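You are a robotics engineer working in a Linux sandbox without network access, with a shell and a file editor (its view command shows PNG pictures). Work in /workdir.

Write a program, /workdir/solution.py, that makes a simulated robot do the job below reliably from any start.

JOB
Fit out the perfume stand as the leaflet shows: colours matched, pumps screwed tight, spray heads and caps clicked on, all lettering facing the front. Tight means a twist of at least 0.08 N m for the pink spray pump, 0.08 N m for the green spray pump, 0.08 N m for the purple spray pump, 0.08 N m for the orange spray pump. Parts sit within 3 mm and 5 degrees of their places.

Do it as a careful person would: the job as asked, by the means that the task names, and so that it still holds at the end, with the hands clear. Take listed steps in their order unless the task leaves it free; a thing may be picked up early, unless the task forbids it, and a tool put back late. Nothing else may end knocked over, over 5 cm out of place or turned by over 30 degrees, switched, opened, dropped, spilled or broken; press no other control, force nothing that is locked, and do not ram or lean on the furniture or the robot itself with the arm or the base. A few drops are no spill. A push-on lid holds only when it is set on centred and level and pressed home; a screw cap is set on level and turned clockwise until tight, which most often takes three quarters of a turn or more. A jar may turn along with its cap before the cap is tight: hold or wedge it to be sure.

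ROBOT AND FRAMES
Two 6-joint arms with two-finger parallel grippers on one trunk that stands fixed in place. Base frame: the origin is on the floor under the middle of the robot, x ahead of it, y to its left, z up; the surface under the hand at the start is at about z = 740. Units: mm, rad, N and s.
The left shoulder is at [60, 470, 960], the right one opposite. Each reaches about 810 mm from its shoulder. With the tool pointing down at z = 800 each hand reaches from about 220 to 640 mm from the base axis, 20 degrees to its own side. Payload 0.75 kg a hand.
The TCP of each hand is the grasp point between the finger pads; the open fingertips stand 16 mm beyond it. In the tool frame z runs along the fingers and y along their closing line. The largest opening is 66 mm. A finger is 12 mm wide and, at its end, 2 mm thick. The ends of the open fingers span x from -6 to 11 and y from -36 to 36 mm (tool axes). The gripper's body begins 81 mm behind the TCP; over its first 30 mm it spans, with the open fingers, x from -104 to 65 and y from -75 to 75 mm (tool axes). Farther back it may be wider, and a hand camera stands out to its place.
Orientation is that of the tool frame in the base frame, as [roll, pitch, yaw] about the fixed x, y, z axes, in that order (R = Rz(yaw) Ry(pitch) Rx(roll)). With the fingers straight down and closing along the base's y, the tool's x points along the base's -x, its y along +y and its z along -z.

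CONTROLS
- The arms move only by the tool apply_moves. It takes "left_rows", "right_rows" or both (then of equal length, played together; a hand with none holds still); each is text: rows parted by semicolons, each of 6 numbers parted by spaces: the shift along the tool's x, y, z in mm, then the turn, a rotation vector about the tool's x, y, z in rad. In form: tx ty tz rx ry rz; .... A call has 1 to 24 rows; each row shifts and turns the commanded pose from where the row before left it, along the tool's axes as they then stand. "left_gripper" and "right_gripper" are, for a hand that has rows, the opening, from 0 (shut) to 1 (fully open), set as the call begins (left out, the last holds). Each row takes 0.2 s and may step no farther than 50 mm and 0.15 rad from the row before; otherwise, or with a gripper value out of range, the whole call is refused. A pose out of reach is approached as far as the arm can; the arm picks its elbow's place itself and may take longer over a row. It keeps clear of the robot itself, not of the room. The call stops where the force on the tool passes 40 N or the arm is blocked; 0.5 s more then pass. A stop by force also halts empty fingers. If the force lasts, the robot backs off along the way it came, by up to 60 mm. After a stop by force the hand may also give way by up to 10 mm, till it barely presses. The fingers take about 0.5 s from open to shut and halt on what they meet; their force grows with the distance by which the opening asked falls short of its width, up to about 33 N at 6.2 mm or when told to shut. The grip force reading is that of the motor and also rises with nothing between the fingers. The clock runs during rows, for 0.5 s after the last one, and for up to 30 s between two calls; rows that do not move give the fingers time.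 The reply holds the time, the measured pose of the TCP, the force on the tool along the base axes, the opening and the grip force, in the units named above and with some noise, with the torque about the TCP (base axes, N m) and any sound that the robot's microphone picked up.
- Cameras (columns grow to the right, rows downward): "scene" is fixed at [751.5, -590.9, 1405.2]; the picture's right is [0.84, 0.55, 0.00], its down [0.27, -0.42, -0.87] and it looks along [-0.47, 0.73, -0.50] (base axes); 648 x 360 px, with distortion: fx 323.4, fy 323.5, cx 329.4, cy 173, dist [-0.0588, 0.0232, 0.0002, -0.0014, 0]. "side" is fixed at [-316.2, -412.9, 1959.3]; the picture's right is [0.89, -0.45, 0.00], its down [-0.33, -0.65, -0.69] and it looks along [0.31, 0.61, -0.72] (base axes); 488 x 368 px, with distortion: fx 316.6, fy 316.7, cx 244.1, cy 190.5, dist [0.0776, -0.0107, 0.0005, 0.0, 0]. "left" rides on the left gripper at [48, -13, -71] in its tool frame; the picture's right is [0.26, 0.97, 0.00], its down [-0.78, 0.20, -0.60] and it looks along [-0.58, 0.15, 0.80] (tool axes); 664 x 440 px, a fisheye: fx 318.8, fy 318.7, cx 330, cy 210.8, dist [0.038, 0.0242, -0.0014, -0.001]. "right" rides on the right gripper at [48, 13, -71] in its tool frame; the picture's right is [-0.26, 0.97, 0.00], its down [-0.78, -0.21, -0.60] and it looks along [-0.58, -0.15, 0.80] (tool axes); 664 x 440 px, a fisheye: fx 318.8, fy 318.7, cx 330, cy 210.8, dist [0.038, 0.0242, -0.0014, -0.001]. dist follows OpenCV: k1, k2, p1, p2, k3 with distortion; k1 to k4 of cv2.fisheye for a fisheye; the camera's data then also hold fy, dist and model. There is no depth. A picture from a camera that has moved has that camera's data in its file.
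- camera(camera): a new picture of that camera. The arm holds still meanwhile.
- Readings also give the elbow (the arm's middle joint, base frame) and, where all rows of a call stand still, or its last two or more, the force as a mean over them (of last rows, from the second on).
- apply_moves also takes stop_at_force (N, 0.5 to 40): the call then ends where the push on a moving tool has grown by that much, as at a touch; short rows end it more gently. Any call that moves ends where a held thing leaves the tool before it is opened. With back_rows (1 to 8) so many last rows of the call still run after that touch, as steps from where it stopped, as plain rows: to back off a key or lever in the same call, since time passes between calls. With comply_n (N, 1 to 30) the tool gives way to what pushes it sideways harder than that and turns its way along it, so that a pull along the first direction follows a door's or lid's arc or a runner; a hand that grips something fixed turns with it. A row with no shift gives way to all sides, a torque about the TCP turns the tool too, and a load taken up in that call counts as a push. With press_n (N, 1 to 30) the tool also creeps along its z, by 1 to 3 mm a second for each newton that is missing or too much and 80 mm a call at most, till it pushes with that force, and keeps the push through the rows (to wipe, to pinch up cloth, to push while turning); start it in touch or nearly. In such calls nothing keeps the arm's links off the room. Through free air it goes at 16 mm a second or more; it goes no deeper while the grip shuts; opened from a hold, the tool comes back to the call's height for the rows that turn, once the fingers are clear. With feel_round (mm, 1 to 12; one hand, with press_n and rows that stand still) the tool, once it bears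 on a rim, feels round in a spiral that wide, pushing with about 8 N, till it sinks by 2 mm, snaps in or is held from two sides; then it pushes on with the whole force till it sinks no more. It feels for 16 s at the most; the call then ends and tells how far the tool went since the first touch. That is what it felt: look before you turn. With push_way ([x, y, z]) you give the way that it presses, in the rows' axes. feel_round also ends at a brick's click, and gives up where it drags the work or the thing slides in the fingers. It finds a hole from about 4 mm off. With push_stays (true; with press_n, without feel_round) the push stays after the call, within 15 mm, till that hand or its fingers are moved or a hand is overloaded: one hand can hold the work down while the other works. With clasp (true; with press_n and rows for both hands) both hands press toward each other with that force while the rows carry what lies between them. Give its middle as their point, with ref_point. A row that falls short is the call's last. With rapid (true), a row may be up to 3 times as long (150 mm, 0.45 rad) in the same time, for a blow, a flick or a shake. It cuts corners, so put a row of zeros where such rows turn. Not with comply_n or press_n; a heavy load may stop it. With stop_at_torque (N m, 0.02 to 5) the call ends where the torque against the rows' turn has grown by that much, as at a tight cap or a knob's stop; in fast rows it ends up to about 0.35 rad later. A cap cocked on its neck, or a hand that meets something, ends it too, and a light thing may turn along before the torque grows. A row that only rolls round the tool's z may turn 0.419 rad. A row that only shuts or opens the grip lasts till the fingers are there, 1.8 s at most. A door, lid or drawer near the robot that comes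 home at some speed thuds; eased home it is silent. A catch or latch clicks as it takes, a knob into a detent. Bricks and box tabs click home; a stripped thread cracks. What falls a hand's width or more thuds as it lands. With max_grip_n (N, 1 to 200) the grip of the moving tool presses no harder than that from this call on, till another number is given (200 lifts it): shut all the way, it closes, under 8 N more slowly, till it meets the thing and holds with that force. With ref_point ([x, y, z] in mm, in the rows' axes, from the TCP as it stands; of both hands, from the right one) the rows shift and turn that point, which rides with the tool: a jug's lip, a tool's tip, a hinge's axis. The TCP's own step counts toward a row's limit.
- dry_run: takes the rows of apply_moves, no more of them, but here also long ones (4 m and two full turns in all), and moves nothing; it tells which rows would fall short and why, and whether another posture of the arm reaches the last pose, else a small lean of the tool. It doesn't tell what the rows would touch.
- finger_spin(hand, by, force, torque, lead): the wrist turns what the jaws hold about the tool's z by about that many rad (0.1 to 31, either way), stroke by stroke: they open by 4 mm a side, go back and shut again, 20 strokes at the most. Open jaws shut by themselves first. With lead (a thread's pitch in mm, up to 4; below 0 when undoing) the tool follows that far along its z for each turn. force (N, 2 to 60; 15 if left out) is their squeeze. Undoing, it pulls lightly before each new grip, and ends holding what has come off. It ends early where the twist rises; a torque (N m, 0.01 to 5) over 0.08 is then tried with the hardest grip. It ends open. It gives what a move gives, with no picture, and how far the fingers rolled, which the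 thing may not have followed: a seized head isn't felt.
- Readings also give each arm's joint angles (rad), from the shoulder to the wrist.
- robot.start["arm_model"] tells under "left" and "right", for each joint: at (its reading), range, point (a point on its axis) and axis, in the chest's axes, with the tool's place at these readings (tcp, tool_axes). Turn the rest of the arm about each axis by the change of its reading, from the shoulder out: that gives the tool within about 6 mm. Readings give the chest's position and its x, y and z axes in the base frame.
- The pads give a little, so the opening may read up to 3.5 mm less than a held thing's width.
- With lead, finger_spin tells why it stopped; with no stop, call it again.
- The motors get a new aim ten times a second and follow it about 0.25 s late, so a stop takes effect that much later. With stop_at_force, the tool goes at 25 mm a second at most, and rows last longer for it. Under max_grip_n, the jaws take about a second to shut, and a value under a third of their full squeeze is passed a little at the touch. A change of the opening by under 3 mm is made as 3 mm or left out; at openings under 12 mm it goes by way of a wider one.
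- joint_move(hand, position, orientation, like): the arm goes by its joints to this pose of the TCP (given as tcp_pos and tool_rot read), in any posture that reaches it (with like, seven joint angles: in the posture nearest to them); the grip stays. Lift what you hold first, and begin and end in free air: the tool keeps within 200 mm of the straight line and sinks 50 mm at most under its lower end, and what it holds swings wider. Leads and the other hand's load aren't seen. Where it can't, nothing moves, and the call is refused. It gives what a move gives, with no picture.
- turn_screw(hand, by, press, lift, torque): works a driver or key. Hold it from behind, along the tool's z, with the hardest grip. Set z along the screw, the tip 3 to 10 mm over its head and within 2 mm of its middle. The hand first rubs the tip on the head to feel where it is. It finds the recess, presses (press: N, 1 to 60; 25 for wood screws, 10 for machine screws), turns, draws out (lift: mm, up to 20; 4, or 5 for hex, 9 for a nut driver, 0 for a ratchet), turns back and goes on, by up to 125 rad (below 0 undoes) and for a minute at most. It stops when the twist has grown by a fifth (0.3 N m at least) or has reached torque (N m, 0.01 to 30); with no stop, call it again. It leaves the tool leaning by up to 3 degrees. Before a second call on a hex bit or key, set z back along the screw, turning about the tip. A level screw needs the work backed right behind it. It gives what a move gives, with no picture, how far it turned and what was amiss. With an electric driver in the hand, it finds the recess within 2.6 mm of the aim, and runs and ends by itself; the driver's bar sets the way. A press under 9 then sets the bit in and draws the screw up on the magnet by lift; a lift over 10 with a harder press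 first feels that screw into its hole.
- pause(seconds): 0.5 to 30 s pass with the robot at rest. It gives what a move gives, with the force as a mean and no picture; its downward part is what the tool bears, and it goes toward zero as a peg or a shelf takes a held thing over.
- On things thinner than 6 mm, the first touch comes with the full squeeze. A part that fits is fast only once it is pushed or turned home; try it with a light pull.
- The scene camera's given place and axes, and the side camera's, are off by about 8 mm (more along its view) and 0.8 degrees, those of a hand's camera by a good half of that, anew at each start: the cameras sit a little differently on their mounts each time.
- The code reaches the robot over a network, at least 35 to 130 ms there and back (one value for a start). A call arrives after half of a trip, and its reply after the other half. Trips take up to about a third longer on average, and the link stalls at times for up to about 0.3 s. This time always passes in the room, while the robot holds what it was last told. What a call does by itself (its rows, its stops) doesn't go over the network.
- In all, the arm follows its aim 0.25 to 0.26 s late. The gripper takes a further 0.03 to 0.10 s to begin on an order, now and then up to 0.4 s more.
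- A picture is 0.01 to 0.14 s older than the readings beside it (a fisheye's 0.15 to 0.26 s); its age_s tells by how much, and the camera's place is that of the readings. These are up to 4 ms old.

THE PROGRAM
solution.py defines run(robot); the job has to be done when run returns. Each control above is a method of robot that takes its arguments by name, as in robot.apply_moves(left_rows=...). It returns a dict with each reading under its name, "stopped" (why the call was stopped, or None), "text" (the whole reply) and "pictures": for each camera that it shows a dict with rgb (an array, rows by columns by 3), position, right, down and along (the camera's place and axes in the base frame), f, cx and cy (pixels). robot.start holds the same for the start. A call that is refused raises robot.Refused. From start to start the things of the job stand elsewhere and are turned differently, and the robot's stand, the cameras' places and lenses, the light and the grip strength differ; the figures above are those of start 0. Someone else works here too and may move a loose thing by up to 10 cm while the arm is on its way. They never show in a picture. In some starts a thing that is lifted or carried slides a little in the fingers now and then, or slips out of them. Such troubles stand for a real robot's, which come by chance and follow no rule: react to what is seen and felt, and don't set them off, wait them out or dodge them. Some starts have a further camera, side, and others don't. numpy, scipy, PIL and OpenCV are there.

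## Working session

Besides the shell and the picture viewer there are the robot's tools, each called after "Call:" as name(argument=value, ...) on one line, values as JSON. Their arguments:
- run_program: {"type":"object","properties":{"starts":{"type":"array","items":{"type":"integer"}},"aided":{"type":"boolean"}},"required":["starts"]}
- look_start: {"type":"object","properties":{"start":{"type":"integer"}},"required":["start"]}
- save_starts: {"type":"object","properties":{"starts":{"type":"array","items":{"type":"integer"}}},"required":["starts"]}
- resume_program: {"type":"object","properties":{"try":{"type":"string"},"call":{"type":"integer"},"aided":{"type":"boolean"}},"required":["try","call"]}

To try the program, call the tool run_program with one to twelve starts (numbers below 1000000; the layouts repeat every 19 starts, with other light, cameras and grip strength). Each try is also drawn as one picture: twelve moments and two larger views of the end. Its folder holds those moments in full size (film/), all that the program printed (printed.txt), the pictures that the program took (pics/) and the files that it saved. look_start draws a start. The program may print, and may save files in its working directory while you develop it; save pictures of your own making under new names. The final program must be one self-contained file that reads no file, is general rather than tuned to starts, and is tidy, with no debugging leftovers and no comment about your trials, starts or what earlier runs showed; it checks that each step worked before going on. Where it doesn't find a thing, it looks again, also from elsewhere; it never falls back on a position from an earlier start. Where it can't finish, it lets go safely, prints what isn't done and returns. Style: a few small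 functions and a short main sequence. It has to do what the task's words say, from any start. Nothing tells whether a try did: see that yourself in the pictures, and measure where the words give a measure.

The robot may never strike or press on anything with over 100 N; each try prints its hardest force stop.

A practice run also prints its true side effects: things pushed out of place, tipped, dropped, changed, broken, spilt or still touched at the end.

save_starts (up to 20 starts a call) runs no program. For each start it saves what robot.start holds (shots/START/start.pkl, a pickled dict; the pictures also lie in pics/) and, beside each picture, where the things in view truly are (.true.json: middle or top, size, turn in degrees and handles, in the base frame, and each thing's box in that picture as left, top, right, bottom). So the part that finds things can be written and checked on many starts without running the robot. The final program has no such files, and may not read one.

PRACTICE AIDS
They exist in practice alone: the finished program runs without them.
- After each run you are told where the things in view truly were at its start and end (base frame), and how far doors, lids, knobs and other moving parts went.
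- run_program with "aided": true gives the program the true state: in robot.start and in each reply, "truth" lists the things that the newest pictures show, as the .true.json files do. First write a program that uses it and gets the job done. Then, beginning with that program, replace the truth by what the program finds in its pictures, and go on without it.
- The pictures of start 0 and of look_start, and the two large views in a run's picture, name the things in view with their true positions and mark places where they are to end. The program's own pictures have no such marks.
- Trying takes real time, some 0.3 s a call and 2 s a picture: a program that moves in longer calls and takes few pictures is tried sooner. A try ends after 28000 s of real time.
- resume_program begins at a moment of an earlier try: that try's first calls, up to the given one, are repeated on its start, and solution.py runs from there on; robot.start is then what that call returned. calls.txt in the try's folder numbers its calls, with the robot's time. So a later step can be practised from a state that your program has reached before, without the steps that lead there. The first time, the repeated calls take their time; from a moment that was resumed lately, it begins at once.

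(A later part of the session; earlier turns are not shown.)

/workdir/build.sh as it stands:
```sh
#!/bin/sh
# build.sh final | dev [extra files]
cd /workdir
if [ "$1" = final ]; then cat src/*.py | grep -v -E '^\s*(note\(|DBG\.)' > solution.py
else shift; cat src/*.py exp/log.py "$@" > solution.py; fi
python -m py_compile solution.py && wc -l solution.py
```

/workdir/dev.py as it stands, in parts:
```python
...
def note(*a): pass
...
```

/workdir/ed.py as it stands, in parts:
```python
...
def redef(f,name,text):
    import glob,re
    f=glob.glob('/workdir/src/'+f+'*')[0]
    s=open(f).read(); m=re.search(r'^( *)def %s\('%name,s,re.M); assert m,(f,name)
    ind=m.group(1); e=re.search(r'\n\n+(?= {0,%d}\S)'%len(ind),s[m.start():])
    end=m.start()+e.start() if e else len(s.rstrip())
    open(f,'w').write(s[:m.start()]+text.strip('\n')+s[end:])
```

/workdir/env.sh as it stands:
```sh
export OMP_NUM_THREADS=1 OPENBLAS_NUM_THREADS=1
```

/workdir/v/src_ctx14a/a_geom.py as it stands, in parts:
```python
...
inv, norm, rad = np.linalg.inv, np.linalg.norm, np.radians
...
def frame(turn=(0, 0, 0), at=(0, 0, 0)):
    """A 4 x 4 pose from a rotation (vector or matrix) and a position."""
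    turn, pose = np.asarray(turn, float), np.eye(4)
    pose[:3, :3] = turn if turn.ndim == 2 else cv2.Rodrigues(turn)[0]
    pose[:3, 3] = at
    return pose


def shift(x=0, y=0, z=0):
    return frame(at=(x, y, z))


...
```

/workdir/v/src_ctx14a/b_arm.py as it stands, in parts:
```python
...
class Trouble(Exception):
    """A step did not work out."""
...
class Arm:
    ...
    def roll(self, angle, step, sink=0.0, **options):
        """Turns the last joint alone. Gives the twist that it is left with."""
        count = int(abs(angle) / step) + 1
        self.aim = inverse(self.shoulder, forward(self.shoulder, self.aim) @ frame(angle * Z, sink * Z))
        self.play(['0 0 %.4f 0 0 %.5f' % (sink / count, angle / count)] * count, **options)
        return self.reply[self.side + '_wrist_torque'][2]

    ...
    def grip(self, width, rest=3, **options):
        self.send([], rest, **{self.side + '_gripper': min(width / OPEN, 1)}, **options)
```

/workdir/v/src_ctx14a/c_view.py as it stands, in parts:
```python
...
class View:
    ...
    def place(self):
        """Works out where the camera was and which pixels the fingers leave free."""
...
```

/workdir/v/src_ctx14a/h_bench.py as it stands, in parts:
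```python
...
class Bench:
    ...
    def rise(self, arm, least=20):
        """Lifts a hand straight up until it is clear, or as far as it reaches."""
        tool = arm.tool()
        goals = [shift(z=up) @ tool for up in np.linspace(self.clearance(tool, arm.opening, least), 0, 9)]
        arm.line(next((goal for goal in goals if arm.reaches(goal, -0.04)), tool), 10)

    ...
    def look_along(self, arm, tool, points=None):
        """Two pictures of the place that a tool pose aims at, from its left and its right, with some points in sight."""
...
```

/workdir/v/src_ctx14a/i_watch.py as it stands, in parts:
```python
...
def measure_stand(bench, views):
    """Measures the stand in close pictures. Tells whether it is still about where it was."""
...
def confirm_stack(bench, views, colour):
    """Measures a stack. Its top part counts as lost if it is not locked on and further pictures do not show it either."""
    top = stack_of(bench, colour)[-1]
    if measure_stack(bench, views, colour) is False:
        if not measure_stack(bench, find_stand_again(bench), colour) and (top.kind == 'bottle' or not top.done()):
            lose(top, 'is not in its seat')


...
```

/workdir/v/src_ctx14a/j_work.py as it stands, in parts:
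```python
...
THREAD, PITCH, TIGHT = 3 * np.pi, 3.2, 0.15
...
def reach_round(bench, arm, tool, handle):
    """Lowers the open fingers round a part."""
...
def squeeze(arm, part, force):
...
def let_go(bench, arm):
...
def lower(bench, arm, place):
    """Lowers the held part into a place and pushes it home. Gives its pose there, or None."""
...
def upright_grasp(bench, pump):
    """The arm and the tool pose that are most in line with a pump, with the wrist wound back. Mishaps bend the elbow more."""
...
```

View /workdir/v/show.png

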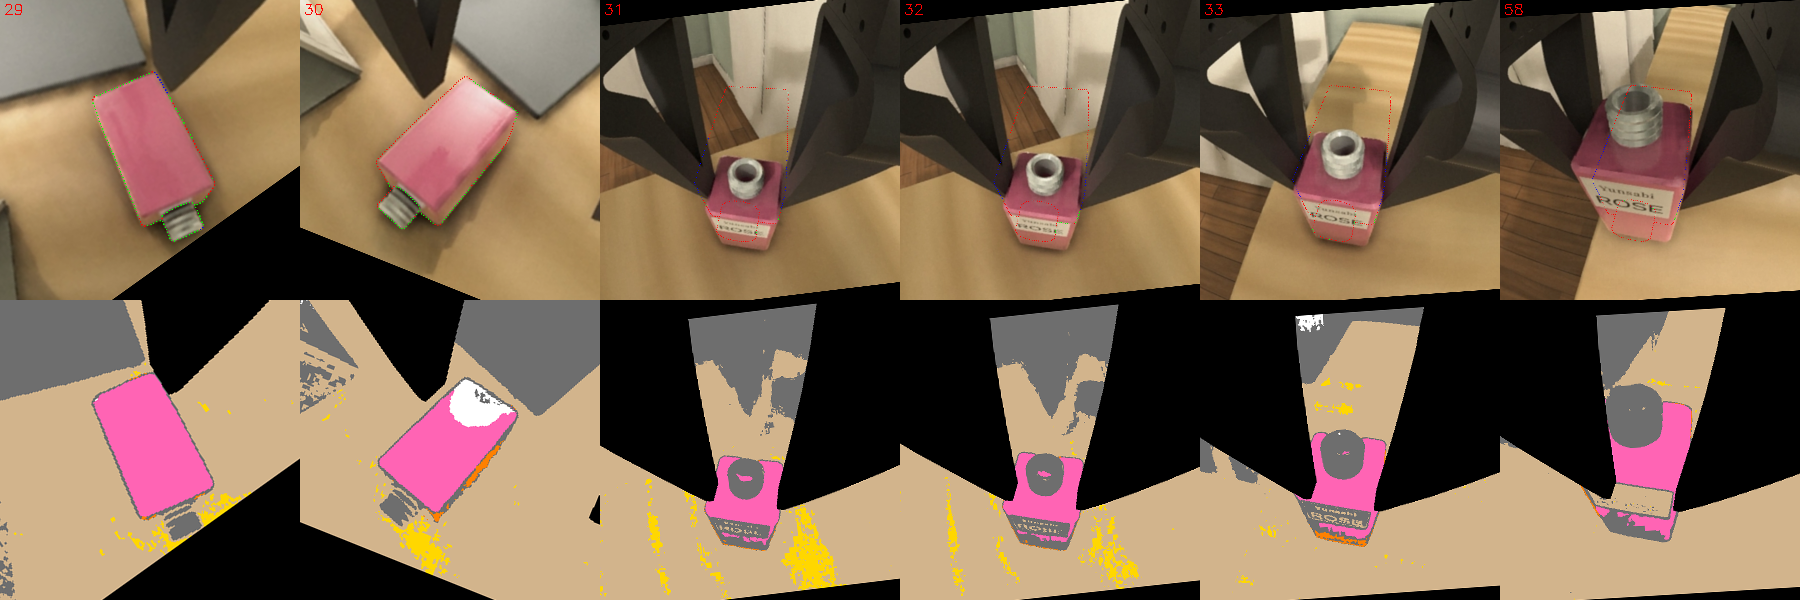

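```bash
cd /workdir && . ./env.sh && cat ed.py && sed -n 80,157p src/e_parts.py && cat src/g_plan.py
```

```text
def sub(f,a,b,n=1):
    import glob
    f=glob.glob('/workdir/src/'+f+'*')[0]
    s=open(f).read(); assert s.count(a)>=1,(f,a); open(f,'w').write(s.replace(a,b) if n==0 else s.replace(a,b,n))
def redef(f,name,text):
    import glob,re
    f=glob.glob('/workdir/src/'+f+'*')[0]
    s=open(f).read(); m=re.search(r'^( *)def %s\('%name,s,re.M); assert m,(f,name)
    ind=m.group(1); e=re.search(r'\n\n+(?= {0,%d}\S)'%len(ind),s[m.start():])
    end=m.start()+e.start() if e else len(s.rstrip())
    open(f,'w').write(s[:m.start()]+text.strip('\n')+s[end:])


def labels_of(colours, white):
    """Sorts pixels by hue and saturation. Overexposed ones have lost the camera's colour cast."""
    labels = sorted_by_tint(colours, white, TINTS, 'grey')
    return np.where(labels == LABEL['glare'], sorted_by_tint(colours, 1, PALE_TINTS, 'glare'), labels)


def white_of(views, stand):
    """The colour that the grey top of the stand has in these pictures."""
    grid = carry(stand, level_grid(np.arange(-115, 115, 3), np.r_[-38, -35, -22, -18, -14, -10, 34, 38], 0))
    colours = np.vstack([image[free] for image, free in (view.from_above(grid) for view in views)])
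    return np.median(colours / colours.mean(1, keepdims=True), 0)


def paint_edge(view, colour, painted):
    def strength(profile):
        labels = labels_of(profile, view.arm.white)
        own, other = labels == LABEL[colour], (labels < LABEL['wood']) & (labels != LABEL[colour])
        inside, outside = own[:, :-8] | own[:, 2:-6], own[:, 8:]
        shining = (labels[:, :-8] == LABEL['glare']) & (labels[:, 8:] != LABEL['glare'])
        gate = np.select([outside, inside, shining], [0.1, 1, 0.7], 0.3) if painted else np.where(own[:, :-8], 0.1, 0.6)
        return np.minimum(any_edge(profile), 0.25 + 0.2 * any_edge(profile)) * gate * ~other[:, :-8]
    return strength


def part_edges(views, colour, *models):
    return lambda pose, reach: [Edges(view, pose, points, tangents, paint_edge(view, colour, painted), reach)
                                for view in views for pieces in models
                                for (points, tangents), (_, painted) in zip(outlines(view, pose, pieces)[0], pieces)
                                if len(points)]


def patch(xs, zs, y):
    return np.array([(x, y, z) for x in xs for z in zs])


def disc(radius):
    return np.vstack([RING[::4] * 0.2, RING[::2] * 0.5, RING[1::2] * 0.75, RING]) * radius


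# What tells apart the poses of a part that have the same outline: the step from one such pose to the next and
# their number; then the place, facing and size of the mark (a label, an opening or lettering), and its contrast.
Mark = collections.namedtuple('Mark', 'step count points facing size contrast')
MARKS = {'bottle': Mark(frame(np.pi / 2 * Z), 4, patch(np.linspace(-9, 9, 6), [23, 26, 29, 41, 45, 49], -15.9), -Y, 20, 0),
         'pump': Mark(np.eye(4), 1, disc(9), -Z, 0, 1),
         'head': Mark(frame(np.pi * X, 14.2 * Z), 2, disc(4), -Z, 8, 0.1),
         'cap': Mark(frame(np.pi * X, 39.4 * Z), 2, disc(10), -Z, 20, 0.14),
         'slab': Mark(frame(np.pi * Z), 2, carry(PLATE_IN_SLAB, patch(range(-45, 46), range(14, 18), 1.5)), Z, 8, 0.008),
         'plate': Mark(frame(np.pi * Z), 2, patch(range(-45, 46), [10.5, 12, 13.5, 15], -1.5), -Y, 8, 0.008)}


class Part:
    """A loose part. Its pose is None until it has been seen."""

    def __init__(self, kind, colour):
        self.colour, self.name = colour, '%s %s' % (colour, kind)
        self.pose, self.last, self.handle, self.fitted, self.inspected = None, None, None, False, False
        self.searches, self.mishaps, self.moves, self.turned, self.tight = 0, 0, 0, 0.0, False
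        self.take_form(kind)

    def take_form(self, kind):
        self.kind, self.pieces, self.mark, self.evidence = kind, PIECES[kind], MARKS[kind], np.zeros(MARKS[kind].count)
        self.corners = np.vstack([corners for corners, _ in self.pieces])
        self.top = [(block(60, 1.5, 9, 22), True)] if kind == 'plate' else self.pieces[:4]
        self.body = np.vstack([corners for corners, painted in self.top if painted])

    def done(self):
        return self.fitted and (self.tight or self.kind != 'pump')

    def solids(self):
        return [] if self.pose is None else [carry(self.pose, corners) for corners, _ in self.pieces]

    def middle(self):
        return carry(self.pose, self.body.mean(0))

    def alike(self):
        return [self.pose @ np.linalg.matrix_power(self.mark.step, k) for k in range(self.mark.count)]


# ---------------------------------------------------------------- room to move, and the choice of grasps

CELL, MAP_CORNER, MAP_SIZE = 2.0, np.array([-100, -900]), (550, 900)
BASE_PLATE = block(140, 800, TABLE, 833) + 38 * X
PAD = 2.0
BODY = np.array([(x, y, z) for z, xs, ys in (
    (-60, (30, 48, 66), (-22, 0, 22)), (-81, (-35, -13, 8, 30), np.linspace(-75, 75, 8)), (-84, (-104, -81, -58), (-27, 0, 27)),
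    (-111, (-35, 30), (-75, 75)), (-135, (-104, -70), (-27, 27)), (-150, (-45, 0, 45), (-45, 0, 45)), (-200, (-50, 0, 50), (-50, 0, 50)))
    for x in xs for y in ys])

# Where a part is held: height on it, depth beyond the tool point, width, spare room a side, force, and extra cost.
Handle = collections.namedtuple('Handle', 'height depth width spare force cost')
HANDLES = {'bottle': [Handle(46, 7, 32, 6, 25, 0)],
           'pump': [Handle(12, 10, 19.2, 6, 25, 0), Handle(14, 10, 19.2, 6, 25, 0.4)]
           + [Handle(height, 12, 3, 4, 15, 4) for height in (-17, -28, -41, -46)],
           'head': [Handle(8.5, 10, 12.4, 5, 200, 0), Handle(8.5, 13, 12.4, 5, 200, 2)],
           'cap': [Handle(26, 5, 26, 4, 20, 0)],
           'slab': [Handle(4.5, 15, 22, 4, 25, 0)],
           'plate': [Handle(18.5, 12.3, 3, 4, 200, 0)]}
PLATE_ASIDE = 40


def cells(points):
    return (np.asarray(points)[..., :2] - MAP_CORNER) / CELL


def finger_points(opening):
    """Points all over both fingers, in the tool frame."""
    corners = fingers(opening)
    corners[..., 1] = np.clip(corners[..., 1], -opening / 2 - 27, opening / 2 + 27)
    shares = np.array([0, 0.08, 0.17, 0.3, 0.45, 0.65, 0.85])[:, None, None, None]
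    sections = np.concatenate([corners[:, 0] + shares * (corners[:, 1] - corners[:, 0]), corners[:, 1:].swapaxes(0, 1)])
    weights = np.array([[(1 - a) * (1 - b), (1 - a) * b, a * (1 - b), a * b] for a in np.linspace(0, 1, 4) for b in (0, 0.5, 1)])
    return (weights @ sections).reshape(-1, 3)


class Room:
    """Height maps of the things on the table, widened by margins."""

    def __init__(self, floor, solids):
        heights = np.full(MAP_SIZE, floor, np.float32)
        for corners in sorted(solids, key=lambda corners: corners[:, 2].max()):
            hull = cv2.convexHull((cells(corners)[:, ::-1] * 8).round().astype(np.int32))
            cv2.fillConvexPoly(heights, hull, float(corners[:, 2].max()), shift=3)
        self.tight, self.easy, self.wide = (
            cv2.dilate(np.maximum(heights, floor + more), cv2.getStructuringElement(cv2.MORPH_ELLIPSE, (size, size)))
            for size, more in ((3, 0), (7, 0), (15, 15)))
        self.narrow = cv2.erode(heights, cv2.getStructuringElement(cv2.MORPH_ELLIPSE, (3, 3)))

    @staticmethod
    def gap(heights, poses, points):
        """For each pose, how far its points stay above a height map."""
        spots = points @ poses[..., :3, :3].swapaxes(-1, -2) + poses[..., None, :3, 3]
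        i, j = np.moveaxis(np.clip(cells(spots) + 0.5, 0, np.subtract(MAP_SIZE, 1)).astype(int), -1, 0)
        return (spots[..., 2] - heights[i, j]).min(-1)

    def headroom(self, poses, opening, load=None, close=False):
        """How far the hand and its load could sink and still travel safely, or at least pass close by."""
        points = np.vstack([finger_points(opening)[::2], BODY] + ([] if load is None else [load]))
        return self.gap(self.easy, poses, points) - 5 if close else self.gap(self.wide, poses, points) - 15


def route(arm, goal, room, opening, load=None):
    """A joint path to a pose that keeps clear of everything, by rising and pulling in at its ends if need be."""
    ends = np.array([arm.tool(), goal])
    turns = [[q for rise, pull in ((0, 0), (25, 0), (60, 0), (30, 30), (110, 0), (60, 70), (110, 50), (160, 100), (160, 200))
              for q in [arm.solve(shift(*rise * Z + pull * unit((arm.shoulder - end[:3, 3]) * [1, 1, 0])) @ end)]
              if within_limits(q, -0.05) or not rise] for end in ends]
    ways = [np.array([arm.joints, a, b, turns[1][0]]) for a, b in itertools.product(*turns) if within_limits(turns[1][0], -0.05)]
    ways.sort(key=lambda stops: abs(np.diff(stops, axis=0)).max(1).sum())
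    for close in (False, True):
        least = min(room.headroom(ends, opening, load, close).min(), 0) - 1
        for path in map(joint_path, ways):
            steps = np.vstack([np.linspace(a, b, 4)[1:] for a, b in zip([arm.joints, *path], path)])
            if all(room.headroom(arm.tool(q), opening, load, close) >= least for q in steps):
                return path
    raise NoWay('the %s hand finds no free way' % arm.side)


def grasps_of(kind, handle):
    """Tool poses in the part's frame, from above and leaning about the closing line, and their extra costs."""
    spins = rad((90, 270) if kind in ROUND else (0, 90, 180, 270) if kind == 'bottle' else (0, 180))
    asides = {'plate': (PLATE_ASIDE, -PLATE_ASIDE), 'slab': (0, 25, -25)}.get(kind, [0])
    leans = rad(np.r_[0, np.outer([5, 10, 15, 20, 30, 40, 50, 60, 75, 90, 100, 110, 125], [1, -1]).ravel()])
    grasps = [(frame(spin * Z, (aside, 0, handle.height + 2.5 * abs(np.sin(lean)) * (kind == 'pump')))
               @ frame((np.pi + lean) * Y) @ shift(-PAD, 0, -handle.depth),
               handle.cost + abs(lean) + 2 * lean ** 2 * (kind in ROUND) + abs(aside) / 100 * (kind == 'slab'))
              for spin in spins for lean in leans for aside in asides]
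    return tuple(map(np.array, zip(*grasps)))


def hand_costs(arms, tools, room, opening, level, lift):
    """For each arm and tool pose, how awkward it is to come down to it. Infinite where that cannot be done."""
    costs = np.full((len(arms), len(tools)), np.inf)
    usable = np.flatnonzero((abs(tools[:, 2, 1]) < 0.66) & (tools[:, 2, 2] < -0.35))
    usable = usable[np.any([arm.reaches(tools[usable], 0.03) for arm in arms], 0)]
    if not len(usable):
        return costs
    tools, tips = tools[usable], finger_points(opening)
    body = room.gap(room.wide, tools, BODY)
    free = (room.gap(room.narrow, tools, tips) > 0.5) & (body > -2) & ((tools[:, 2, :3] @ tips.T).min(1) + tools[:, 2, 3] > level)
    cost = 2 * np.arccos(-tools[:, 2, 2].clip(-1, 1)) + 8 * abs(tools[:, 2, 1]) + np.maximum(8 - body, 0) / 3
    cost += 1.5 * (room.gap(room.easy, tools, tips) < 0.5) + 10 * (room.gap(room.tight, tools, tips) < 0.5)
    hovers = tools.copy()
    hovers[:, 2, 3] += np.maximum(-room.headroom(tools, opening), lift)
    for row, arm in zip(costs, arms):
        joints = np.array([arm.solve(tools), arm.solve(hovers)])
        margins = np.minimum(joints - LOWEST, HIGHEST - joints).min(0)
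        strain = (np.clip(1 - margins / 0.35, 0, 1) ** 2).sum(1) + 0.1 * abs(joints[0, :, 5])
        strain += 2 * np.clip(1.3 - joints[0, :, 2], 0, 1) ** 2
        row[usable] = np.where(free & (margins > 0.03).all(1), cost + 2 * strain, np.inf)
    return costs


def first_leg(costs, start, goal, rests):
    """The hand and grasp (as an index) and the place to carry a part to: the goal, else a rest on the way to it."""
    places, table, here, rest_table = [goal], costs(goal)[None], costs(start), None
    best = np.inf, None, None
    for _ in range(4):
        i, grasp = np.unravel_index(np.argmin(table + here), table.shape)
        if table[i, grasp] + here[grasp] < best[0]:
            best = table[i, grasp] + here[grasp], grasp, places[i]
        if best[0] < 8 or not rests:
            break
        rest_table = np.array([costs(place) for place in rests]) if rest_table is None else rest_table
        places, table = rests, rest_table + (rest_table + table.min(0)).min(1, keepdims=True) + 4
    note('plan', round(best[0], 1))
    return best[1:]
```

```bash
cd /workdir && cat src/h_bench.py; cat exp/drop.py
```

```text
# ---------------------------------------------------------------- the bench: moving about and looking

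def down(heading=0.0, pitch=0.0, roll=0.0, at=(0, 0, 0)):
    """A pose with the fingers down and the camera looking along the heading."""
    return frame(heading * Z, at) @ frame(-pitch * Y) @ frame(roll * X) @ frame(np.pi * Y)


def gaze(point, distance, heading, pitch, roll=0.0):
    """A tool pose from which the camera sees a point clear of the fingers."""
    return down(heading, pitch, roll, point) @ shift(0.24 * distance - 48, 0, 71 - distance)


def leaning(arm, point, angle):
    """A turn about a point that tips a hand above it back towards the shoulder."""
    return frame(rad(angle) * np.cross(unit((point - arm.shoulder) * [1, 1, 0]), Z), point)


class Bench:
    """The arms and all that is known about the things on the table."""

    def __init__(self, robot):
        self.arms = [Arm(robot, side) for side in ('left', 'right')]
        self.parts = {(kind, colour): Part(kind, colour) for kind in STEPS[:4] for colour in COLOURS}
        self.parts['plate', 'gold'] = Part('plate', 'gold')
        self.stand, self.fixtures, self.views, self.holes, self.bare = None, [BASE_PLATE], [], [], []
        self.floor, self.out, self.upsets = TABLE + 85, set(self.arms), 0
        self.held, self.hold, self.slid = None, None, False

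    def solids(self, *without):
        return [solid for part in self.parts.values() if part not in without for solid in part.solids()]

    def furniture(self):
        return self.fixtures + ([] if self.stand is None else [carry(self.stand, block(120, 42.5, -30, 0))])

    def room(self, *without):
        return Room(self.floor, self.furniture() + self.solids(self.held, *without))

    def load(self):
        return None if self.held is None else carry(self.hold, self.held.corners[::5])

    def ready_for(self, part):
        """Tells whether all is in place that goes in before a part."""
        return part.kind not in ROUND or self.parts[STEPS[STEPS.index(part.kind) - 1], part.colour].done()

    def shift_stand(self, pose):
        """Takes a new pose of the stand, and moves what is in it along."""
        for part in self.parts.values():
            if part.fitted:
                part.pose = pose @ inv(self.stand) @ part.pose
        self.stand = pose

    def park(self, arm):
        if arm in self.out:
            arm.follow(route(arm, down(at=(290, 500 * arm.sign, 1020)), self.room(), arm.opening, self.load()))
            self.out.remove(arm)

    def move(self, arm, goal, opening=None, rest=0):
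        """Takes a hand to a pose, with the other one out of its way."""
        for other in self.out - {arm}:
            self.park(other)
        self.out.add(arm)
        path = route(arm, goal, self.room(), max(arm.opening, opening or 0), self.load())
        last = path[-2] if len(path) > 1 else arm.joints
        path = [*path[:-1], (last + 3 * path[-1]) / 4, path[-1]]
        arm.follow(path, rest, **({} if opening is None else {arm.side + '_gripper': opening / OPEN}))

    def clearance(self, tool, opening, least):
        """How far above a pose the hand is clear of everything."""
        return max(least, -float(self.room().headroom(tool, opening, self.load())))

    def rise(self, arm, least=20):
        """Lifts a hand straight up until it is clear, or as far as it reaches."""
        tool = arm.tool()
        goals = [shift(z=up) @ tool for up in np.linspace(self.clearance(tool, arm.opening, least), 0, 9)]
        arm.line(next((goal for goal in goals if arm.reaches(goal, -0.04)), tool), 10)

    def usable(self, arm, poses):
        """Those of some poses that a hand can safely take."""
        poses = np.array(poses)
        poses = poses[arm.reaches(poses, 0.04)]
        return poses[self.room().headroom(poses, OPEN if self.held is None else arm.opening, self.load()) > 0]

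    def look(self, arm, poses):
        """A picture from the first of these poses that the hand can get to, or None."""
        for pose in self.usable(arm, poses)[:4]:
            try:
                self.move(arm, pose, OPEN if self.held is None else None, rest=2)
            except NoWay:
                continue
            return self.picture(arm)

    def picture(self, arm):
        view = View(arm)
        view.load = [] if self.held is None else [carry(arm.tool() @ self.hold, corners) for corners, _ in self.held.pieces]
        return view

    def share_seen(self, arm, tool, points):
        """The share of some points that a hand's camera would see from a pose, with the fingers open."""
        view = next(view for view in self.views if view.arm is arm)
        return (view.labels_at(view.lens(carry(inv(tool @ arm.mount()), points))) != LABEL['hidden']).mean()

    def look_along(self, arm, tool, points=None):
        """Two pictures of the place that a tool pose aims at, from its left and its right, with some points in sight."""
        inward, views = unit((arm.shoulder - tool[:3, 3]) * [1, 1, 0]), []
        for side in (1, -1):
            poses = [shift(*up * Z + pull * inward) @ tool @ shift(-ahead, side * aside, -back)
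                     for pull in (0, 25, 60) for back in (55, 75, 100, 130) for aside, ahead, up in SIDE_STEPS]
            if points is not None:
                poses.sort(key=lambda pose: -min(round(5 * self.share_seen(arm, pose, points) - 0.3), 5))
            views.append(self.look(arm, poses))
        if not any(views):
            raise NoWay('the %s hand cannot look there' % arm.side)
        return [view for view in views if view]

    def circle(self, arm, centre, stations):
        """Pictures of a place from many sides. A station is a turn, a pitch, a roll and a distance."""
        bearing = np.arctan2(*(centre - arm.shoulder)[1::-1])
        views = [self.look(arm, [leaning(arm, centre, lean) @ gaze((0, 0, 0), distance + more, bearing + rad(turn), rad(pitch), rad(roll))
                                 for more in (0, 30, 60, 120) for lean in range(0, 50, 5)]) for turn, pitch, roll, distance in stations]
        return [view for view in views if view]

    def overview(self, arm, height):
        """Pictures of this arm's half of the table."""
        views = [self.look(arm, [down(rad(heading) * arm.sign, rad(pitch), 0, (x, y * arm.sign, height))])
                 for x, y, pitch, heading in OVERVIEW]
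        return [view for view in views if view]

    def nearest_arm(self, point):
        return min(self.arms, key=lambda arm: norm(arm.shoulder - point))


SIDE_STEPS = ((28, 15, 0), (28, 15, 25), (28, 0, 20), (28, -15, 0), (10, 30, 10), (10, -10, 0), (15, 0, 45))
OVERVIEW = ((230, 400, 0, 0), (390, 390, 12, 10), (390, 220, 12, 0), (230, 230, 0, 0), (230, 60, 0, 0), (360, 50, 12, -15))
STATIONS = ((0, 0, 0, 290), (60, 0, 0, 230), (100, 0, 20, 250), (45, 30, 0, 270),
            (0, 35, 0, 300), (-45, 25, 0, 260), (-100, 0, -20, 250), (-60, 0, 0, 230))


def calibrate_on_stand(bench):
    """Finds the stand and calibrates both arms on it."""
    for height in (1000, 1060):
        bench.views = [view for arm in bench.arms for view in bench.overview(arm, height)]
        sightings = [found for found in map(spot_stand, bench.views) if found]
        if sightings:
            break
    else:
        raise Trouble('the stand is not to be seen')
    bench.stand = max(sightings, key=lambda found: found[1][1].hits().sum())[0]
    stand_marks = [edges for _, marks in sightings for edges in marks]
    finger_marks = [finger_edges(view) for view in bench.views]
    bench.stand = calibrate(bench.arms, bench.stand, stand_marks, finger_marks)
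    for arm in bench.arms[::-1]:
        for view in bench.circle(arm, bench.stand[:3, 3], STATIONS):
            bench.views.append(view)
            found = spot_stand(view, bench.stand) or spot_stand(view)
            stand_marks += found[1] if found else []
        bench.stand = calibrate(bench.arms, bench.stand, stand_marks, finger_marks)
    for view in bench.views:
        view.place()
    for arm in bench.arms:
        arm.white = white_of([view for view in bench.views if view.arm is arm], bench.stand)


def add_holders(bench):
    """The pumps' rack and the plate's holder, which lie under those parts."""
    pumps = [bench.parts['pump', colour].pose for colour in COLOURS]
    bench.holes = [np.r_[pose[:2, 3], RACK_TOP] for pose in pumps if pose is not None and pose[2, 2] > 0.9]
    if len(bench.holes) > 1:
        a, b = max(itertools.combinations(bench.holes, 2), key=lambda pair: norm(pair[0] - pair[1]))
        rack = frame(np.arctan2(*(b - a)[1::-1]) * Z, (a + b) / 2 * [1, 1, 0])
        bench.fixtures.append(carry(rack, block(157 - norm(b - a) / 2, 15, TABLE, RACK_TOP)))
    if bench.parts['plate', 'gold'].pose is not None:
        bench.fixtures.append(carry(bench.parts['plate', 'gold'].pose, block(66, 9, -9, 9)))


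def survey(bench):
    """Finds everything on the table."""
    calibrate_on_stand(bench)
    bench.fixtures += find_leaflet(bench.views)
    bench.bare = bare_table(bench.views)
    identify(bench, bench.views, list(bench.parts.values()))
    search(bench)
    add_holders(bench)
    bench.floor = TABLE

LIMIT = 900
_next_part, _pick, DROPS = next_part, pick, [1]
def next_part(bench):
    for part in bench.parts.values():
        if part.kind in ROUND: part.mishaps = 8
    return _next_part(bench)
def pick(bench, arm, part, grasp):
    _pick(bench, arm, part, grasp)
    if part.kind == 'plate' and DROPS:
        DROPS.pop()
        rng = np.random.default_rng(int(abs(bench.stand[0, 3]) * 1000))
        goals = [shift(z=70) @ p @ inv(bench.hold) for p in seat_of(bench, part).poses]
        path = route(arm, max(goals, key=lambda g: -overreach(arm.solve(g))), bench.room(), arm.opening, bench.load())
        k = int(rng.integers(1, 6))
        arm.follow(path[:k])
        try: arm.line(shift(z=15) @ arm.tool() @ frame(rng.choice([-0.45, 0.45]) * X))
        except NoWay: pass
        arm.grip(30)
        note('DROP', k, (arm.tool() @ bench.hold)[:3, 3], np.degrees(yaw_of(arm.tool() @ bench.hold)))
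        raise Trouble('dropped')
```

```bash
cd /workdir && . ./env.sh && python - <<'EOF'
from ed import *
redef('j_','set_down','''
def set_down(bench, arm, place):
    """Sets the held part down at a rest. After several upsets, it is let go wherever it comes to bear on the table."""
    if lower(bench, arm, place) is None:
        if place.entry or bench.upsets < 2 and arm.tool()[2, 3] > (place.poses[0] @ inv(bench.hold))[2, 3] + 8:
            raise Trouble('the %s does not go into its rest' % bench.held.name)
    let_go(bench, arm)
''')
EOF
cat > exp/twist.py <<'EOF'

LIMIT = 1900
_next_part, _screw = next_part, screw
def next_part(bench):
    for part in bench.parts.values():
        if part.kind in ('head', 'cap', 'plate'): part.mishaps = 8
    return _next_part(bench)
def screw(bench, pump):
    _screw(bench, pump)
    if pump.turned > THREAD:
        pump.tight = True
        arm, tool = upright_grasp(bench, pump)
        views = bench.look_along(arm, tool @ frame(2.7 * Z))
        old = pump.pose
        measure_stand(bench, views); confirm_stack(bench, views, pump.colour)
        for start, pad in ((-0.25, 2), (-0.25, 0), (-0.25, 4), (-1.8, 2), (-2.7, 2), (-0.8, 2), (0.3, 2)):
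            goal = shift(*(pump.pose - old)[:3, 3]) @ tool @ frame((2.7 + start) * Z) @ shift(-pad)
            try:
                reach_round(bench, arm, goal, pump.handle)
                squeeze(arm, pump, 200)
                before = arm.tool()
                tw = [arm.roll(0.25, 0.1) for _ in range(3)]
                note('TWIST', pump.colour, round(arm.joints[2], 2), start, pad, *tw, *(inv(before) @ arm.tool())[:2, 3], arm.opening)
            except Trouble as e:
                note('TWISTFAIL', start, pad, e)
            arm.grip(31); bench.rise(arm, 45)
EOF
./build.sh dev exp/twist.py
```

```text
2034 solution.py
```

Call:
run_program(starts=[224,218,209,221], aided=true)

```text
start 224: the program ran to its end; ended at 1403 s after 877 calls; force stops 0; side effects: none; picture: runs/032_start224/film.png
truly, at the start (base frame, mm): tester stand middle [512.0, 140.0, 755.0], turned -105.0 degrees; pink perfume bottle middle [572.0, 391.0, 783.0], turned 131.0 degrees; green perfume bottle middle [436.0, 464.0, 783.0], turned -70.0 degrees; purple perfume bottle middle [637.0, 382.0, 756.0], turned -100.0 degrees; orange perfume bottle middle [465.0, 341.0, 783.0], turned 143.0 degrees; name plate middle [395.0, 396.0, 760.0], turned -83.0 degrees; pink spray pump middle [540.0, -88.0, 791.0], turned -90.0 degrees; pink spray head middle [381.0, -197.0, 755.0], turned -116.0 degrees; pink perfume cap middle [465.0, -133.0, 767.0], turned -90.0 degrees; green spray pump middle [540.0, -178.0, 791.0], turned -90.0 degrees; green spray head middle [400.0, -43.0, 755.0], turned -90.0 degrees; green perfume cap middle [465.0, -88.0, 767.0], turned -90.0 degrees; purple spray pump middle [540.0, -43.0, 791.0], turned -90.0 degrees; purple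 spray head middle [400.0, -133.0, 755.0], turned -90.0 degrees; purple perfume cap middle [465.0, -178.0, 767.0], turned -90.0 degrees; orange spray pump middle [540.0, -133.0, 791.0], turned -90.0 degrees
truly, at the end (base frame, mm): tester stand middle [512.0, 140.0, 755.0], turned -105.0 degrees; pink perfume bottle middle [545.0, 219.0, 785.0], turned -107.0 degrees; green perfume bottle middle [530.0, 164.0, 785.0], turned -107.0 degrees; purple perfume bottle middle [410.0, 179.0, 756.0], turned 119.0 degrees; orange perfume bottle middle [500.0, 54.0, 785.0], turned -107.0 degrees; name plate middle [427.0, 394.0, 760.0], turned -87.0 degrees; pink spray pump middle [545.0, 219.0, 798.0], turned 56.0 degrees; pink spray head middle [381.0, -197.0, 755.0], turned -116.0 degrees; pink perfume cap middle [465.0, -133.0, 767.0], turned -90.0 degrees; green spray pump middle [530.0, 164.0, 798.0], turned 137.0 degrees; green spray head middle [400.0, -42.0, 755.0], turned -90.0 degrees; green perfume cap middle [465.0, -88.0, 767.0], turned -90.0 degrees; purple spray pump middle [540.0, -43.0, 791.0], turned -90.0 degrees; purple spray head middle [400.0, -132.0, 755.0], turned -90.0 degrees; purple perfume cap middle [465.0, -178.0, 767.0], turned -90.0 degrees; orange spray pump middle [500.0, 54.0, 798.0], turned 70.0 degrees
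the left hand did not get to its place
the left hand did not get to its place
the orange bottle is not where it was
things are not as they seemed
the left hand did not get to its place
the left hand did not get to its place
the orange bottle is not where it was
the left hand did not get to its place
the left hand did not get to its place
the left hand did not get to its place
the purple bottle is not where it was
Not done: purple bottle, purple pump, pink head, green head, purple head, orange head, pink cap, green cap, purple cap, orange cap, gold plate

start 218: the program ran to its end; ended at 1284 s after 847 calls; force stops 0; side effects: none; picture: runs/032_start218/film.png
truly, at the start (base frame, mm): tester stand middle [475.0, 56.0, 755.0], turned -98.0 degrees; pink perfume bottle middle [639.0, 304.0, 775.0], turned 159.0 degrees; green perfume bottle middle [422.0, 346.0, 783.0], turned 11.0 degrees; purple perfume bottle middle [602.0, 220.0, 756.0], turned 49.0 degrees; orange perfume bottle middle [429.0, 280.0, 783.0], turned -107.0 degrees; name plate middle [366.0, 326.0, 760.0], turned -100.0 degrees; pink spray pump middle [483.0, -172.0, 761.0], turned -142.0 degrees; pink spray head middle [394.0, -261.0, 755.0], turned -160.0 degrees; pink perfume cap middle [444.0, -214.0, 767.0], turned -92.0 degrees; green spray pump middle [518.0, -261.0, 791.0], turned -92.0 degrees; green spray head middle [382.0, -122.0, 755.0], turned -92.0 degrees; green perfume cap middle [446.0, -169.0, 767.0], turned -92.0 degrees; purple spray pump middle [522.0, -126.0, 791.0], turned -92.0 degrees; purple spray head middle [379.0, -212.0, 755.0], turned -92.0 degrees; purple perfume cap middle [443.0, -259.0, 767.0], turned -92.0 degrees; orange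 spray pump middle [519.0, -216.0, 791.0], turned -92.0 degrees
truly, at the end (base frame, mm): tester stand middle [475.0, 56.0, 755.0], turned -98.0 degrees; pink perfume bottle middle [498.0, 139.0, 785.0], turned -101.0 degrees; green perfume bottle middle [490.0, 82.0, 785.0], turned -101.0 degrees; purple perfume bottle middle [482.0, 26.0, 785.0], turned -99.0 degrees; orange perfume bottle middle [473.0, -30.0, 785.0], turned -100.0 degrees; name plate middle [366.0, 326.0, 760.0], turned -100.0 degrees; pink spray pump middle [498.0, 139.0, 798.0], turned -49.0 degrees; pink spray head middle [393.0, -262.0, 755.0], turned -160.0 degrees; pink perfume cap middle [443.0, -215.0, 767.0], turned -92.0 degrees; green spray pump middle [490.0, 82.0, 798.0], turned 156.0 degrees; green spray head middle [381.0, -123.0, 755.0], turned -92.0 degrees; green perfume cap middle [445.0, -170.0, 767.0], turned -92.0 degrees; purple spray pump middle [482.0, 26.0, 798.0], turned 108.0 degrees; purple spray head middle [378.0, -213.0, 755.0], turned -92.0 degrees; purple perfume cap middle [442.0, -260.0, 767.0], turned -92.0 degrees; orange spray pump middle [473.0, -30.0, 798.0], turned 105.0 degrees
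Not done: pink head, green head, purple head, orange head, pink cap, green cap, purple cap, orange cap, gold plate

start 209: the program ran to its end; ended at 1083 s after 673 calls; force stops 0; side effects: none; picture: runs/032_start209/film.png
truly, at the start (base frame, mm): tester stand middle [395.0, 93.0, 755.0], turned 110.0 degrees; pink perfume bottle middle [543.0, 400.0, 775.0], turned -121.0 degrees; green perfume bottle middle [356.0, 369.0, 783.0], turned -77.0 degrees; purple perfume bottle middle [480.0, 330.0, 783.0], turned 9.0 degrees; orange perfume bottle middle [368.0, 310.0, 783.0], turned -134.0 degrees; name plate middle [315.0, 358.0, 760.0], turned -91.0 degrees; pink spray pump middle [490.0, -138.0, 791.0], turned -90.0 degrees; pink spray head middle [350.0, -228.0, 755.0], turned -90.0 degrees; pink perfume cap middle [415.0, -183.0, 767.0], turned -90.0 degrees; green spray pump middle [490.0, -228.0, 791.0], turned -90.0 degrees; green spray head middle [350.0, -93.0, 755.0], turned -90.0 degrees; green perfume cap middle [415.0, -138.0, 767.0], turned -90.0 degrees; purple spray pump middle [490.0, -93.0, 791.0], turned -90.0 degrees; purple spray head middle [350.0, -182.0, 755.0], turned -90.0 degrees; purple perfume cap middle [415.0, -228.0, 767.0], turned -90.0 degrees; orange spray pump middle [490.0, -183.0, 791.0], turned -90.0 degrees
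truly, at the end (base frame, mm): tester stand middle [393.0, 93.0, 755.0], turned 108.0 degrees; pink perfume bottle middle [409.0, 8.0, 785.0], turned 107.0 degrees; green perfume bottle middle [391.0, 63.0, 785.0], turned 106.0 degrees; purple perfume bottle middle [373.0, 117.0, 785.0], turned 106.0 degrees; orange perfume bottle middle [355.0, 171.0, 785.0], turned 106.0 degrees; name plate middle [315.0, 358.0, 760.0], turned -91.0 degrees; pink spray pump middle [409.0, 8.0, 798.0], turned 95.0 degrees; pink spray head middle [347.0, -229.0, 755.0], turned -90.0 degrees; pink perfume cap middle [413.0, -184.0, 767.0], turned -90.0 degrees; green spray pump middle [391.0, 63.0, 798.0], turned 124.0 degrees; green spray head middle [348.0, -94.0, 755.0], turned -90.0 degrees; green perfume cap middle [413.0, -139.0, 767.0], turned -90.0 degrees; purple spray pump middle [373.0, 117.0, 798.0], turned 110.0 degrees; purple spray head middle [348.0, -184.0, 755.0], turned -90.0 degrees; purple perfume cap middle [413.0, -229.0, 767.0], turned -90.0 degrees; orange spray pump middle [355.0, 171.0, 798.0], turned 153.0 degrees
Not done: pink head, green head, purple head, orange head, pink cap, green cap, purple cap, orange cap, gold plate

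start 221: the program ran to its end; ended at 1206 s after 764 calls; force stops 0; side effects: none; picture: runs/032_start221/film.png
truly, at the start (base frame, mm): tester stand middle [408.0, -43.0, 755.0], turned -103.0 degrees; pink perfume bottle middle [659.0, 238.0, 775.0], turned 107.0 degrees; green perfume bottle middle [415.0, 231.0, 783.0], turned -149.0 degrees; purple perfume bottle middle [476.0, 246.0, 783.0], turned -127.0 degrees; orange perfume bottle middle [355.0, 204.0, 783.0], turned -59.0 degrees; name plate middle [303.0, 200.0, 760.0], turned -94.0 degrees; pink spray pump middle [490.0, -287.0, 791.0], turned -90.0 degrees; pink spray head middle [350.0, -377.0, 755.0], turned -90.0 degrees; pink perfume cap middle [415.0, -332.0, 767.0], turned -90.0 degrees; green spray pump middle [490.0, -377.0, 791.0], turned -90.0 degrees; green spray head middle [336.0, -228.0, 755.0], turned -66.0 degrees; green perfume cap middle [415.0, -287.0, 767.0], turned -90.0 degrees; purple spray pump middle [490.0, -243.0, 791.0], turned -90.0 degrees; purple spray head middle [338.0, -346.0, 755.0], turned -33.0 degrees; purple perfume cap middle [415.0, -377.0, 767.0], turned -90.0 degrees; orange spray pump middle [490.0, -332.0, 791.0], turned -90.0 degrees
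truly, at the end (base frame, mm): tester stand middle [408.0, -43.0, 755.0], turned -103.0 degrees; pink perfume bottle middle [437.0, 37.0, 785.0], turned -105.0 degrees; green perfume bottle middle [424.0, -18.0, 785.0], turned -104.0 degrees; purple perfume bottle middle [412.0, -74.0, 785.0], turned -105.0 degrees; orange perfume bottle middle [399.0, -129.0, 785.0], turned -105.0 degrees; name plate middle [303.0, 200.0, 760.0], turned -94.0 degrees; pink spray pump middle [437.0, 37.0, 798.0], turned 119.0 degrees; pink spray head middle [349.0, -377.0, 755.0], turned -90.0 degrees; pink perfume cap middle [414.0, -332.0, 767.0], turned -90.0 degrees; green spray pump middle [424.0, -18.0, 798.0], turned 120.0 degrees; green spray head middle [335.0, -227.0, 755.0], turned -66.0 degrees; green perfume cap middle [414.0, -287.0, 767.0], turned -90.0 degrees; purple spray pump middle [412.0, -74.0, 798.0], turned 111.0 degrees; purple spray head middle [337.0, -346.0, 755.0], turned -34.0 degrees; purple perfume cap middle [414.0, -377.0, 767.0], turned -90.0 degrees; orange spray pump middle [399.0, -129.0, 798.0], turned 120.0 degrees
Not done: pink head, green head, purple head, orange head, pink cap, green cap, purple cap, orange cap, gold plate
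```

```bash
cd /workdir && . ./env.sh && cat > stat10.py <<'EOF'
import glob,sys,collections,numpy as np
rows=collections.defaultdict(list)
for f in sorted(glob.glob('runs/%s_*/trace.txt'%sys.argv[1])):
    for l in open(f):
        w=l.split()
        if len(w)>3 and w[3]=='TWIST': rows[w[6],w[7]].append(list(map(float,[w[5]]+w[8:])))
        if len(w)>3 and w[3]=='TWISTFAIL': print(f,l[:120].strip())
np.set_printoptions(precision=2,suppress=True,linewidth=200)
for k,v in rows.items():
    v=np.array(v);print(k,len(v),'mean',v[:,1:4].mean(0),'min',v[:,1:4].min(0),'>.15',(v[:,1:4]>.15).mean(0),'any',(v[:,1:4].max(1)>.15).mean().round(2),'walk',abs(v[:,4:6]).mean(0))
for k in list(rows)[:1]+list(rows)[3:5]:
    print(k);print(np.array(rows[k]).T[:4])
EOF
python stat10.py 032; grep -E "TRANSFER|TROUBLE|identify|locate|gone|plan" runs/032_start224/trace.txt | awk '/purple bottle/{n++} n>=1' | cut -c1-170 | head -70
```

```text
runs/032_start218/trace.txt c665 t1025 v104 TWISTFAIL -0.25 4 the left hand did not get to its place
runs/032_start218/trace.txt c681 t1048 v104 TWISTFAIL -2.70 2 the left hand did not get to its place
runs/032_start218/trace.txt c702 t1076 v104 TWISTFAIL 0.30 2 the left hand did not get to its place
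runs/032_start218/trace.txt c773 t1183 v113 TWISTFAIL -0.25 2 the right hand did not get to its place
runs/032_start218/trace.txt c789 t1203 v113 TWISTFAIL -0.25 4 the right hand did not get to its place
runs/032_start218/trace.txt c802 t1221 v113 TWISTFAIL -1.80 2 the fingers did not close well on the orange pump
runs/032_start224/trace.txt c534 t842 v104 TWISTFAIL -0.25 0 the left arm was stopped in row 3 (left hand): the held thing left the tool; the comman
runs/032_start224/trace.txt c828 t1326 v125 TWISTFAIL -0.25 4 the left hand did not get to its place
('-0.25', '2') 14 mean [0.19 0.17 0.19] min [0.06 0.01 0.04] >.15 [0.64 0.57 0.57] any 1.0 walk [0.55 1.13]
('-0.25', '0') 14 mean [0.17 0.2  0.19] min [0.03 0.03 0.08] >.15 [0.57 0.71 0.64] any 0.93 walk [0.95 1.43]
('-0.25', '4') 12 mean [0.18 0.19 0.19] min [0.05 0.03 0.08] >.15 [0.67 0.58 0.75] any 1.0 walk [0.93 1.94]
('-1.80', '2') 14 mean [0.19 0.18 0.2 ] min [0.1  0.08 0.07] >.15 [0.64 0.5  0.71] any 0.93 walk [0.91 0.9 ]
('-2.70', '2') 14 mean [0.2  0.16 0.2 ] min [0.05 0.05 0.08] >.15 [0.64 0.5  0.64] any 0.93 walk [0.85 2.1 ]
('-0.80', '2') 15 mean [0.18 0.17 0.18] min [0.04 0.06 0.  ] >.15 [0.67 0.53 0.6 ] any 1.0 walk [0.9  1.24]
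('0.30', '2') 14 mean [0.17 0.18 0.19] min [0.04 0.01 0.08] >.15 [0.64 0.57 0.79] any 0.93 walk [0.63 1.82]
('-0.25', '2')
[[0.69 1.21 1.54 1.77 1.04 0.76 0.52 0.78 0.63 1.17 1.47 1.1  0.95 0.56]
 [0.24 0.26 0.15 0.3  0.13 0.18 0.21 0.09 0.14 0.2  0.06 0.22 0.26 0.23]
 [0.1  0.12 0.32 0.31 0.17 0.2  0.13 0.22 0.34 0.2  0.16 0.01 0.08 0.07]
 [0.29 0.29 0.25 0.22 0.12 0.13 0.22 0.06 0.04 0.26 0.14 0.23 0.15 0.22]]
('-1.80', '2')
[[0.66 1.21 1.53 1.78 1.09 0.83 0.5  0.79 0.68 1.16 1.48 1.08 0.96 0.6 ]
 [0.3  0.27 0.13 0.23 0.19 0.21 0.16 0.14 0.14 0.15 0.1  0.19 0.25 0.2 ]
 [0.15 0.11 0.31 0.18 0.24 0.15 0.16 0.23 0.32 0.18 0.15 0.08 0.15 0.08]
 [0.31 0.37 0.13 0.22 0.18 0.2  0.16 0.11 0.2  0.12 0.07 0.21 0.25 0.22]]
('-2.70', '2')
[[0.67 1.23 1.53 1.78 1.07 0.8  0.55 0.8  0.71 1.18 1.48 1.1  0.98 0.62]
 [0.15 0.23 0.32 0.22 0.22 0.28 0.05 0.28 0.19 0.12 0.25 0.15 0.18 0.14]
 [0.25 0.25 0.16 0.08 0.06 0.13 0.27 0.05 0.18 0.25 0.13 0.16 0.13 0.13]
 [0.19 0.27 0.19 0.35 0.3  0.26 0.15 0.27 0.13 0.11 0.24 0.12 0.18 0.08]]
c56 t96 v26 identify purple bottle ([634.35 388.39 756.58] [-0.99  0.16  0.01]) [0.75 0.   0.   0.  ]
c56 t96 v26 identify orange bottle ([462.69 347.13 748.3 ] [ 0. -0.  1.]) [ 0.   -1.19 -8.39 -2.19]
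c56 t96 v26 identify pink pump ([541.46 -82.02 803.22] [-0.  0.  1.]) [0.5]
c56 t96 v26 identify green pump ([ 541.98 -172.29  802.54] [-0. -0.  1.]) [0.5]
c56 t96 v26 identify purple pump ([541.33 -37.07 802.97] [ 0. -0.  1.]) [0.5]
c56 t96 v26 identify orange pump ([ 542.08 -127.64  804.24] [-0. -0.  1.]) [0.5]
c56 t96 v26 identify pink head ([ 382.67 -193.29  751.49] [0. 0. 1.]) [ 0.5 -1.3]
c56 t96 v26 identify green head ([400.66 -38.13 749.64] [-0.  0.  1.]) [ 0.5  -2.52]
c56 t96 v26 identify purple head ([ 401.03 -128.39  750.89] [0. 0. 1.]) [ 0.5 -1.7]
c56 t96 v26 identify orange head ([400.95 -83.3  751.02] [0. 0. 1.]) [ 0.5  -1.77]
c56 t96 v26 identify pink cap ([ 466.86 -127.82  747.42] [ 0. -0.  1.]) [ 0.5  -3.04]
c56 t96 v26 identify green cap ([466.33 -82.7  748.  ] [ 0. -0.  1.]) [ 0.5  -5.39]
c56 t96 v26 identify purple cap ([ 466.93 -172.9   747.79] [0. 0. 1.]) [ 0.5  -3.15]
c56 t96 v26 identify orange cap ([465.94 -37.77 748.7 ] [0. 0. 1.]) [ 0.5  -7.15]
c56 t96 v26 identify gold plate ([391.52 399.76 748.98] [0. 0. 1.]) [ 0.34 -0.25]
c58 t127 v27 plan 0.70
c58 t127 v27 TRANSFER pink bottle left lean [0.11 0.  ] True [542.95 225.01 750.  ]
c62 t132 v29 locate pink bottle [ 1.16  0.2  -1.27] [-0.1   0.06 -0.21] 1.71
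c84 t161 v33 plan 0.70
c84 t161 v33 TRANSFER green bottle left lean [0.05 0.  ] True [529.   170.31 749.51]
c88 t167 v35 locate green bottle [ 0.75  0.35 -0.64] [-0.1   0.07  0.81] 1.87
c123 t208 v42 plan 16.40
c123 t208 v42 TRANSFER purple bottle left lean [14.7 15. ] False [375.   30.9 755.9]
c127 t214 v44 locate purple bottle [ 3.21  0.22 -2.18] [-0.01  0.26 -0.44] 1.31
c148 t239 v44 TROUBLE the left hand did not get to its place 
c151 t243 v44 plan 17.20
c151 t243 v44 TRANSFER purple bottle left lean [14.44 15.  ] False [354.1  -0.  755.9]
c155 t248 v46 locate purple bottle [-0.57  0.15  0.41] [-0.41 -0.33  0.12] 1.15
c176 t272 v46 TROUBLE the left hand did not get to its place 
c179 t276 v46 plan 2.50
c179 t276 v46 TRANSFER orange bottle left lean [15.02 15.  ] True [500.72  59.5  750.16]
c183 t282 v48 locate orange bottle [ 1.7   4.69 -2.35] [-0.02  0.02 -4.31] 0.48
c183 t282 v48 TROUBLE the orange bottle is not where it was 
c197 t309 v53 identify orange bottle ([473.88 345.13 748.  ] [0. 0. 1.]) [ 0.   -1.18 -1.   -0.75]
c197 t309 v53 plan 2.50
c197 t309 v53 TRANSFER orange bottle left lean [15.08 15.  ] True [500.72  59.5  750.16]
c201 t317 v55 locate orange bottle [-0.24  0.07  0.07] [-0.02  0.02  0.55] 2.05
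c201 t317 v55 gone gold plate [0.  0.  0.  0.  0.  0.2 1.8 0.  0. ]
c201 t317 v55 TROUBLE things are not as they seemed 
c215 t344 v60 identify gold plate ([402.93 399.07 747.01] [-0.  0.  1.]) [ 0.69 -0.3 ]
c215 t344 v60 plan 18.00
c215 t344 v60 TRANSFER purple bottle left lean [14.83 15.  ] False [375.   30.9 755.9]
c219 t350 v62 locate purple bottle [ 4.12  0.57 -0.28] [-0.35  0.01  1.58] 1.34
c240 t375 v62 TROUBLE the left hand did not get to its place 
c243 t379 v62 plan 19.40
c243 t379 v62 TRANSFER purple bottle left lean [14.88 15.  ] False [375.  135.9 755.9]
c247 t383 v64 locate purple bottle [4.84 0.71 0.21] [-0.35 -0.    2.45] 1.33
c268 t408 v64 TROUBLE the left hand did not get to its place 
c271 t412 v64 plan 2.70
c271 t412 v64 TRANSFER orange bottle left lean [15.11 15.  ] True [500.72  59.5  750.16]
c275 t418 v66 locate orange bottle [-1.32 -2.82 -1.36] [-0.   -0.01 -2.4 ] -0.20
c275 t418 v66 TROUBLE the orange bottle is not where it was 
c290 t448 v71 identify orange bottle ([483.04 344.71 747.92] [0. 0. 1.]) [ 0.   -1.   -0.04 -0.79]
c292 t453 v72 plan 2.70
c292 t453 v72 TRANSFER orange bottle left lean [20.16 20.  ] True [500.72  59.5  750.16]
c297 t462 v74 locate orange bottle [-0.29  0.4   0.46] [0.02 0.08 0.4 ] 1.95
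c321 t499 v78 plan 18.10
c321 t499 v78 TRANSFER purple bottle left lean [14.94 15.  ] False [354.1  -0.  755.9]
c326 t512 v80 locate purple bottle [3.21 0.42 0.03] [-0.4  -0.09  2.19] 1.28
c347 t537 v80 TROUBLE the left hand did not get to its place 
c350 t541 v80 plan 18.40
c350 t541 v80 TRANSFER purple bottle left lean [15.09 15.  ] False [354.1  -0.  755.9]
c354 t546 v82 locate purple bottle [5.   1.49 0.03] [0.41 0.07 3.96] 1.29
c375 t570 v82 TROUBLE the left hand did not get to its place 
c378 t574 v82 plan 14.10
c378 t574 v82 TRANSFER purple bottle left lean [29.97 60.  ] False [375. 165. 740.]
c383 t584 v84 locate purple bottle [ 2.41  0.84 -0.05] [0.11 0.19 3.5 ] 1.06
c404 t609 v84 TROUBLE the left hand did not get to its place 
c407 t613 v84 plan 13.10
c407 t613 v84 TRANSFER purple bottle left lean [29.78 60.  ] False [375. 165. 740.]
```

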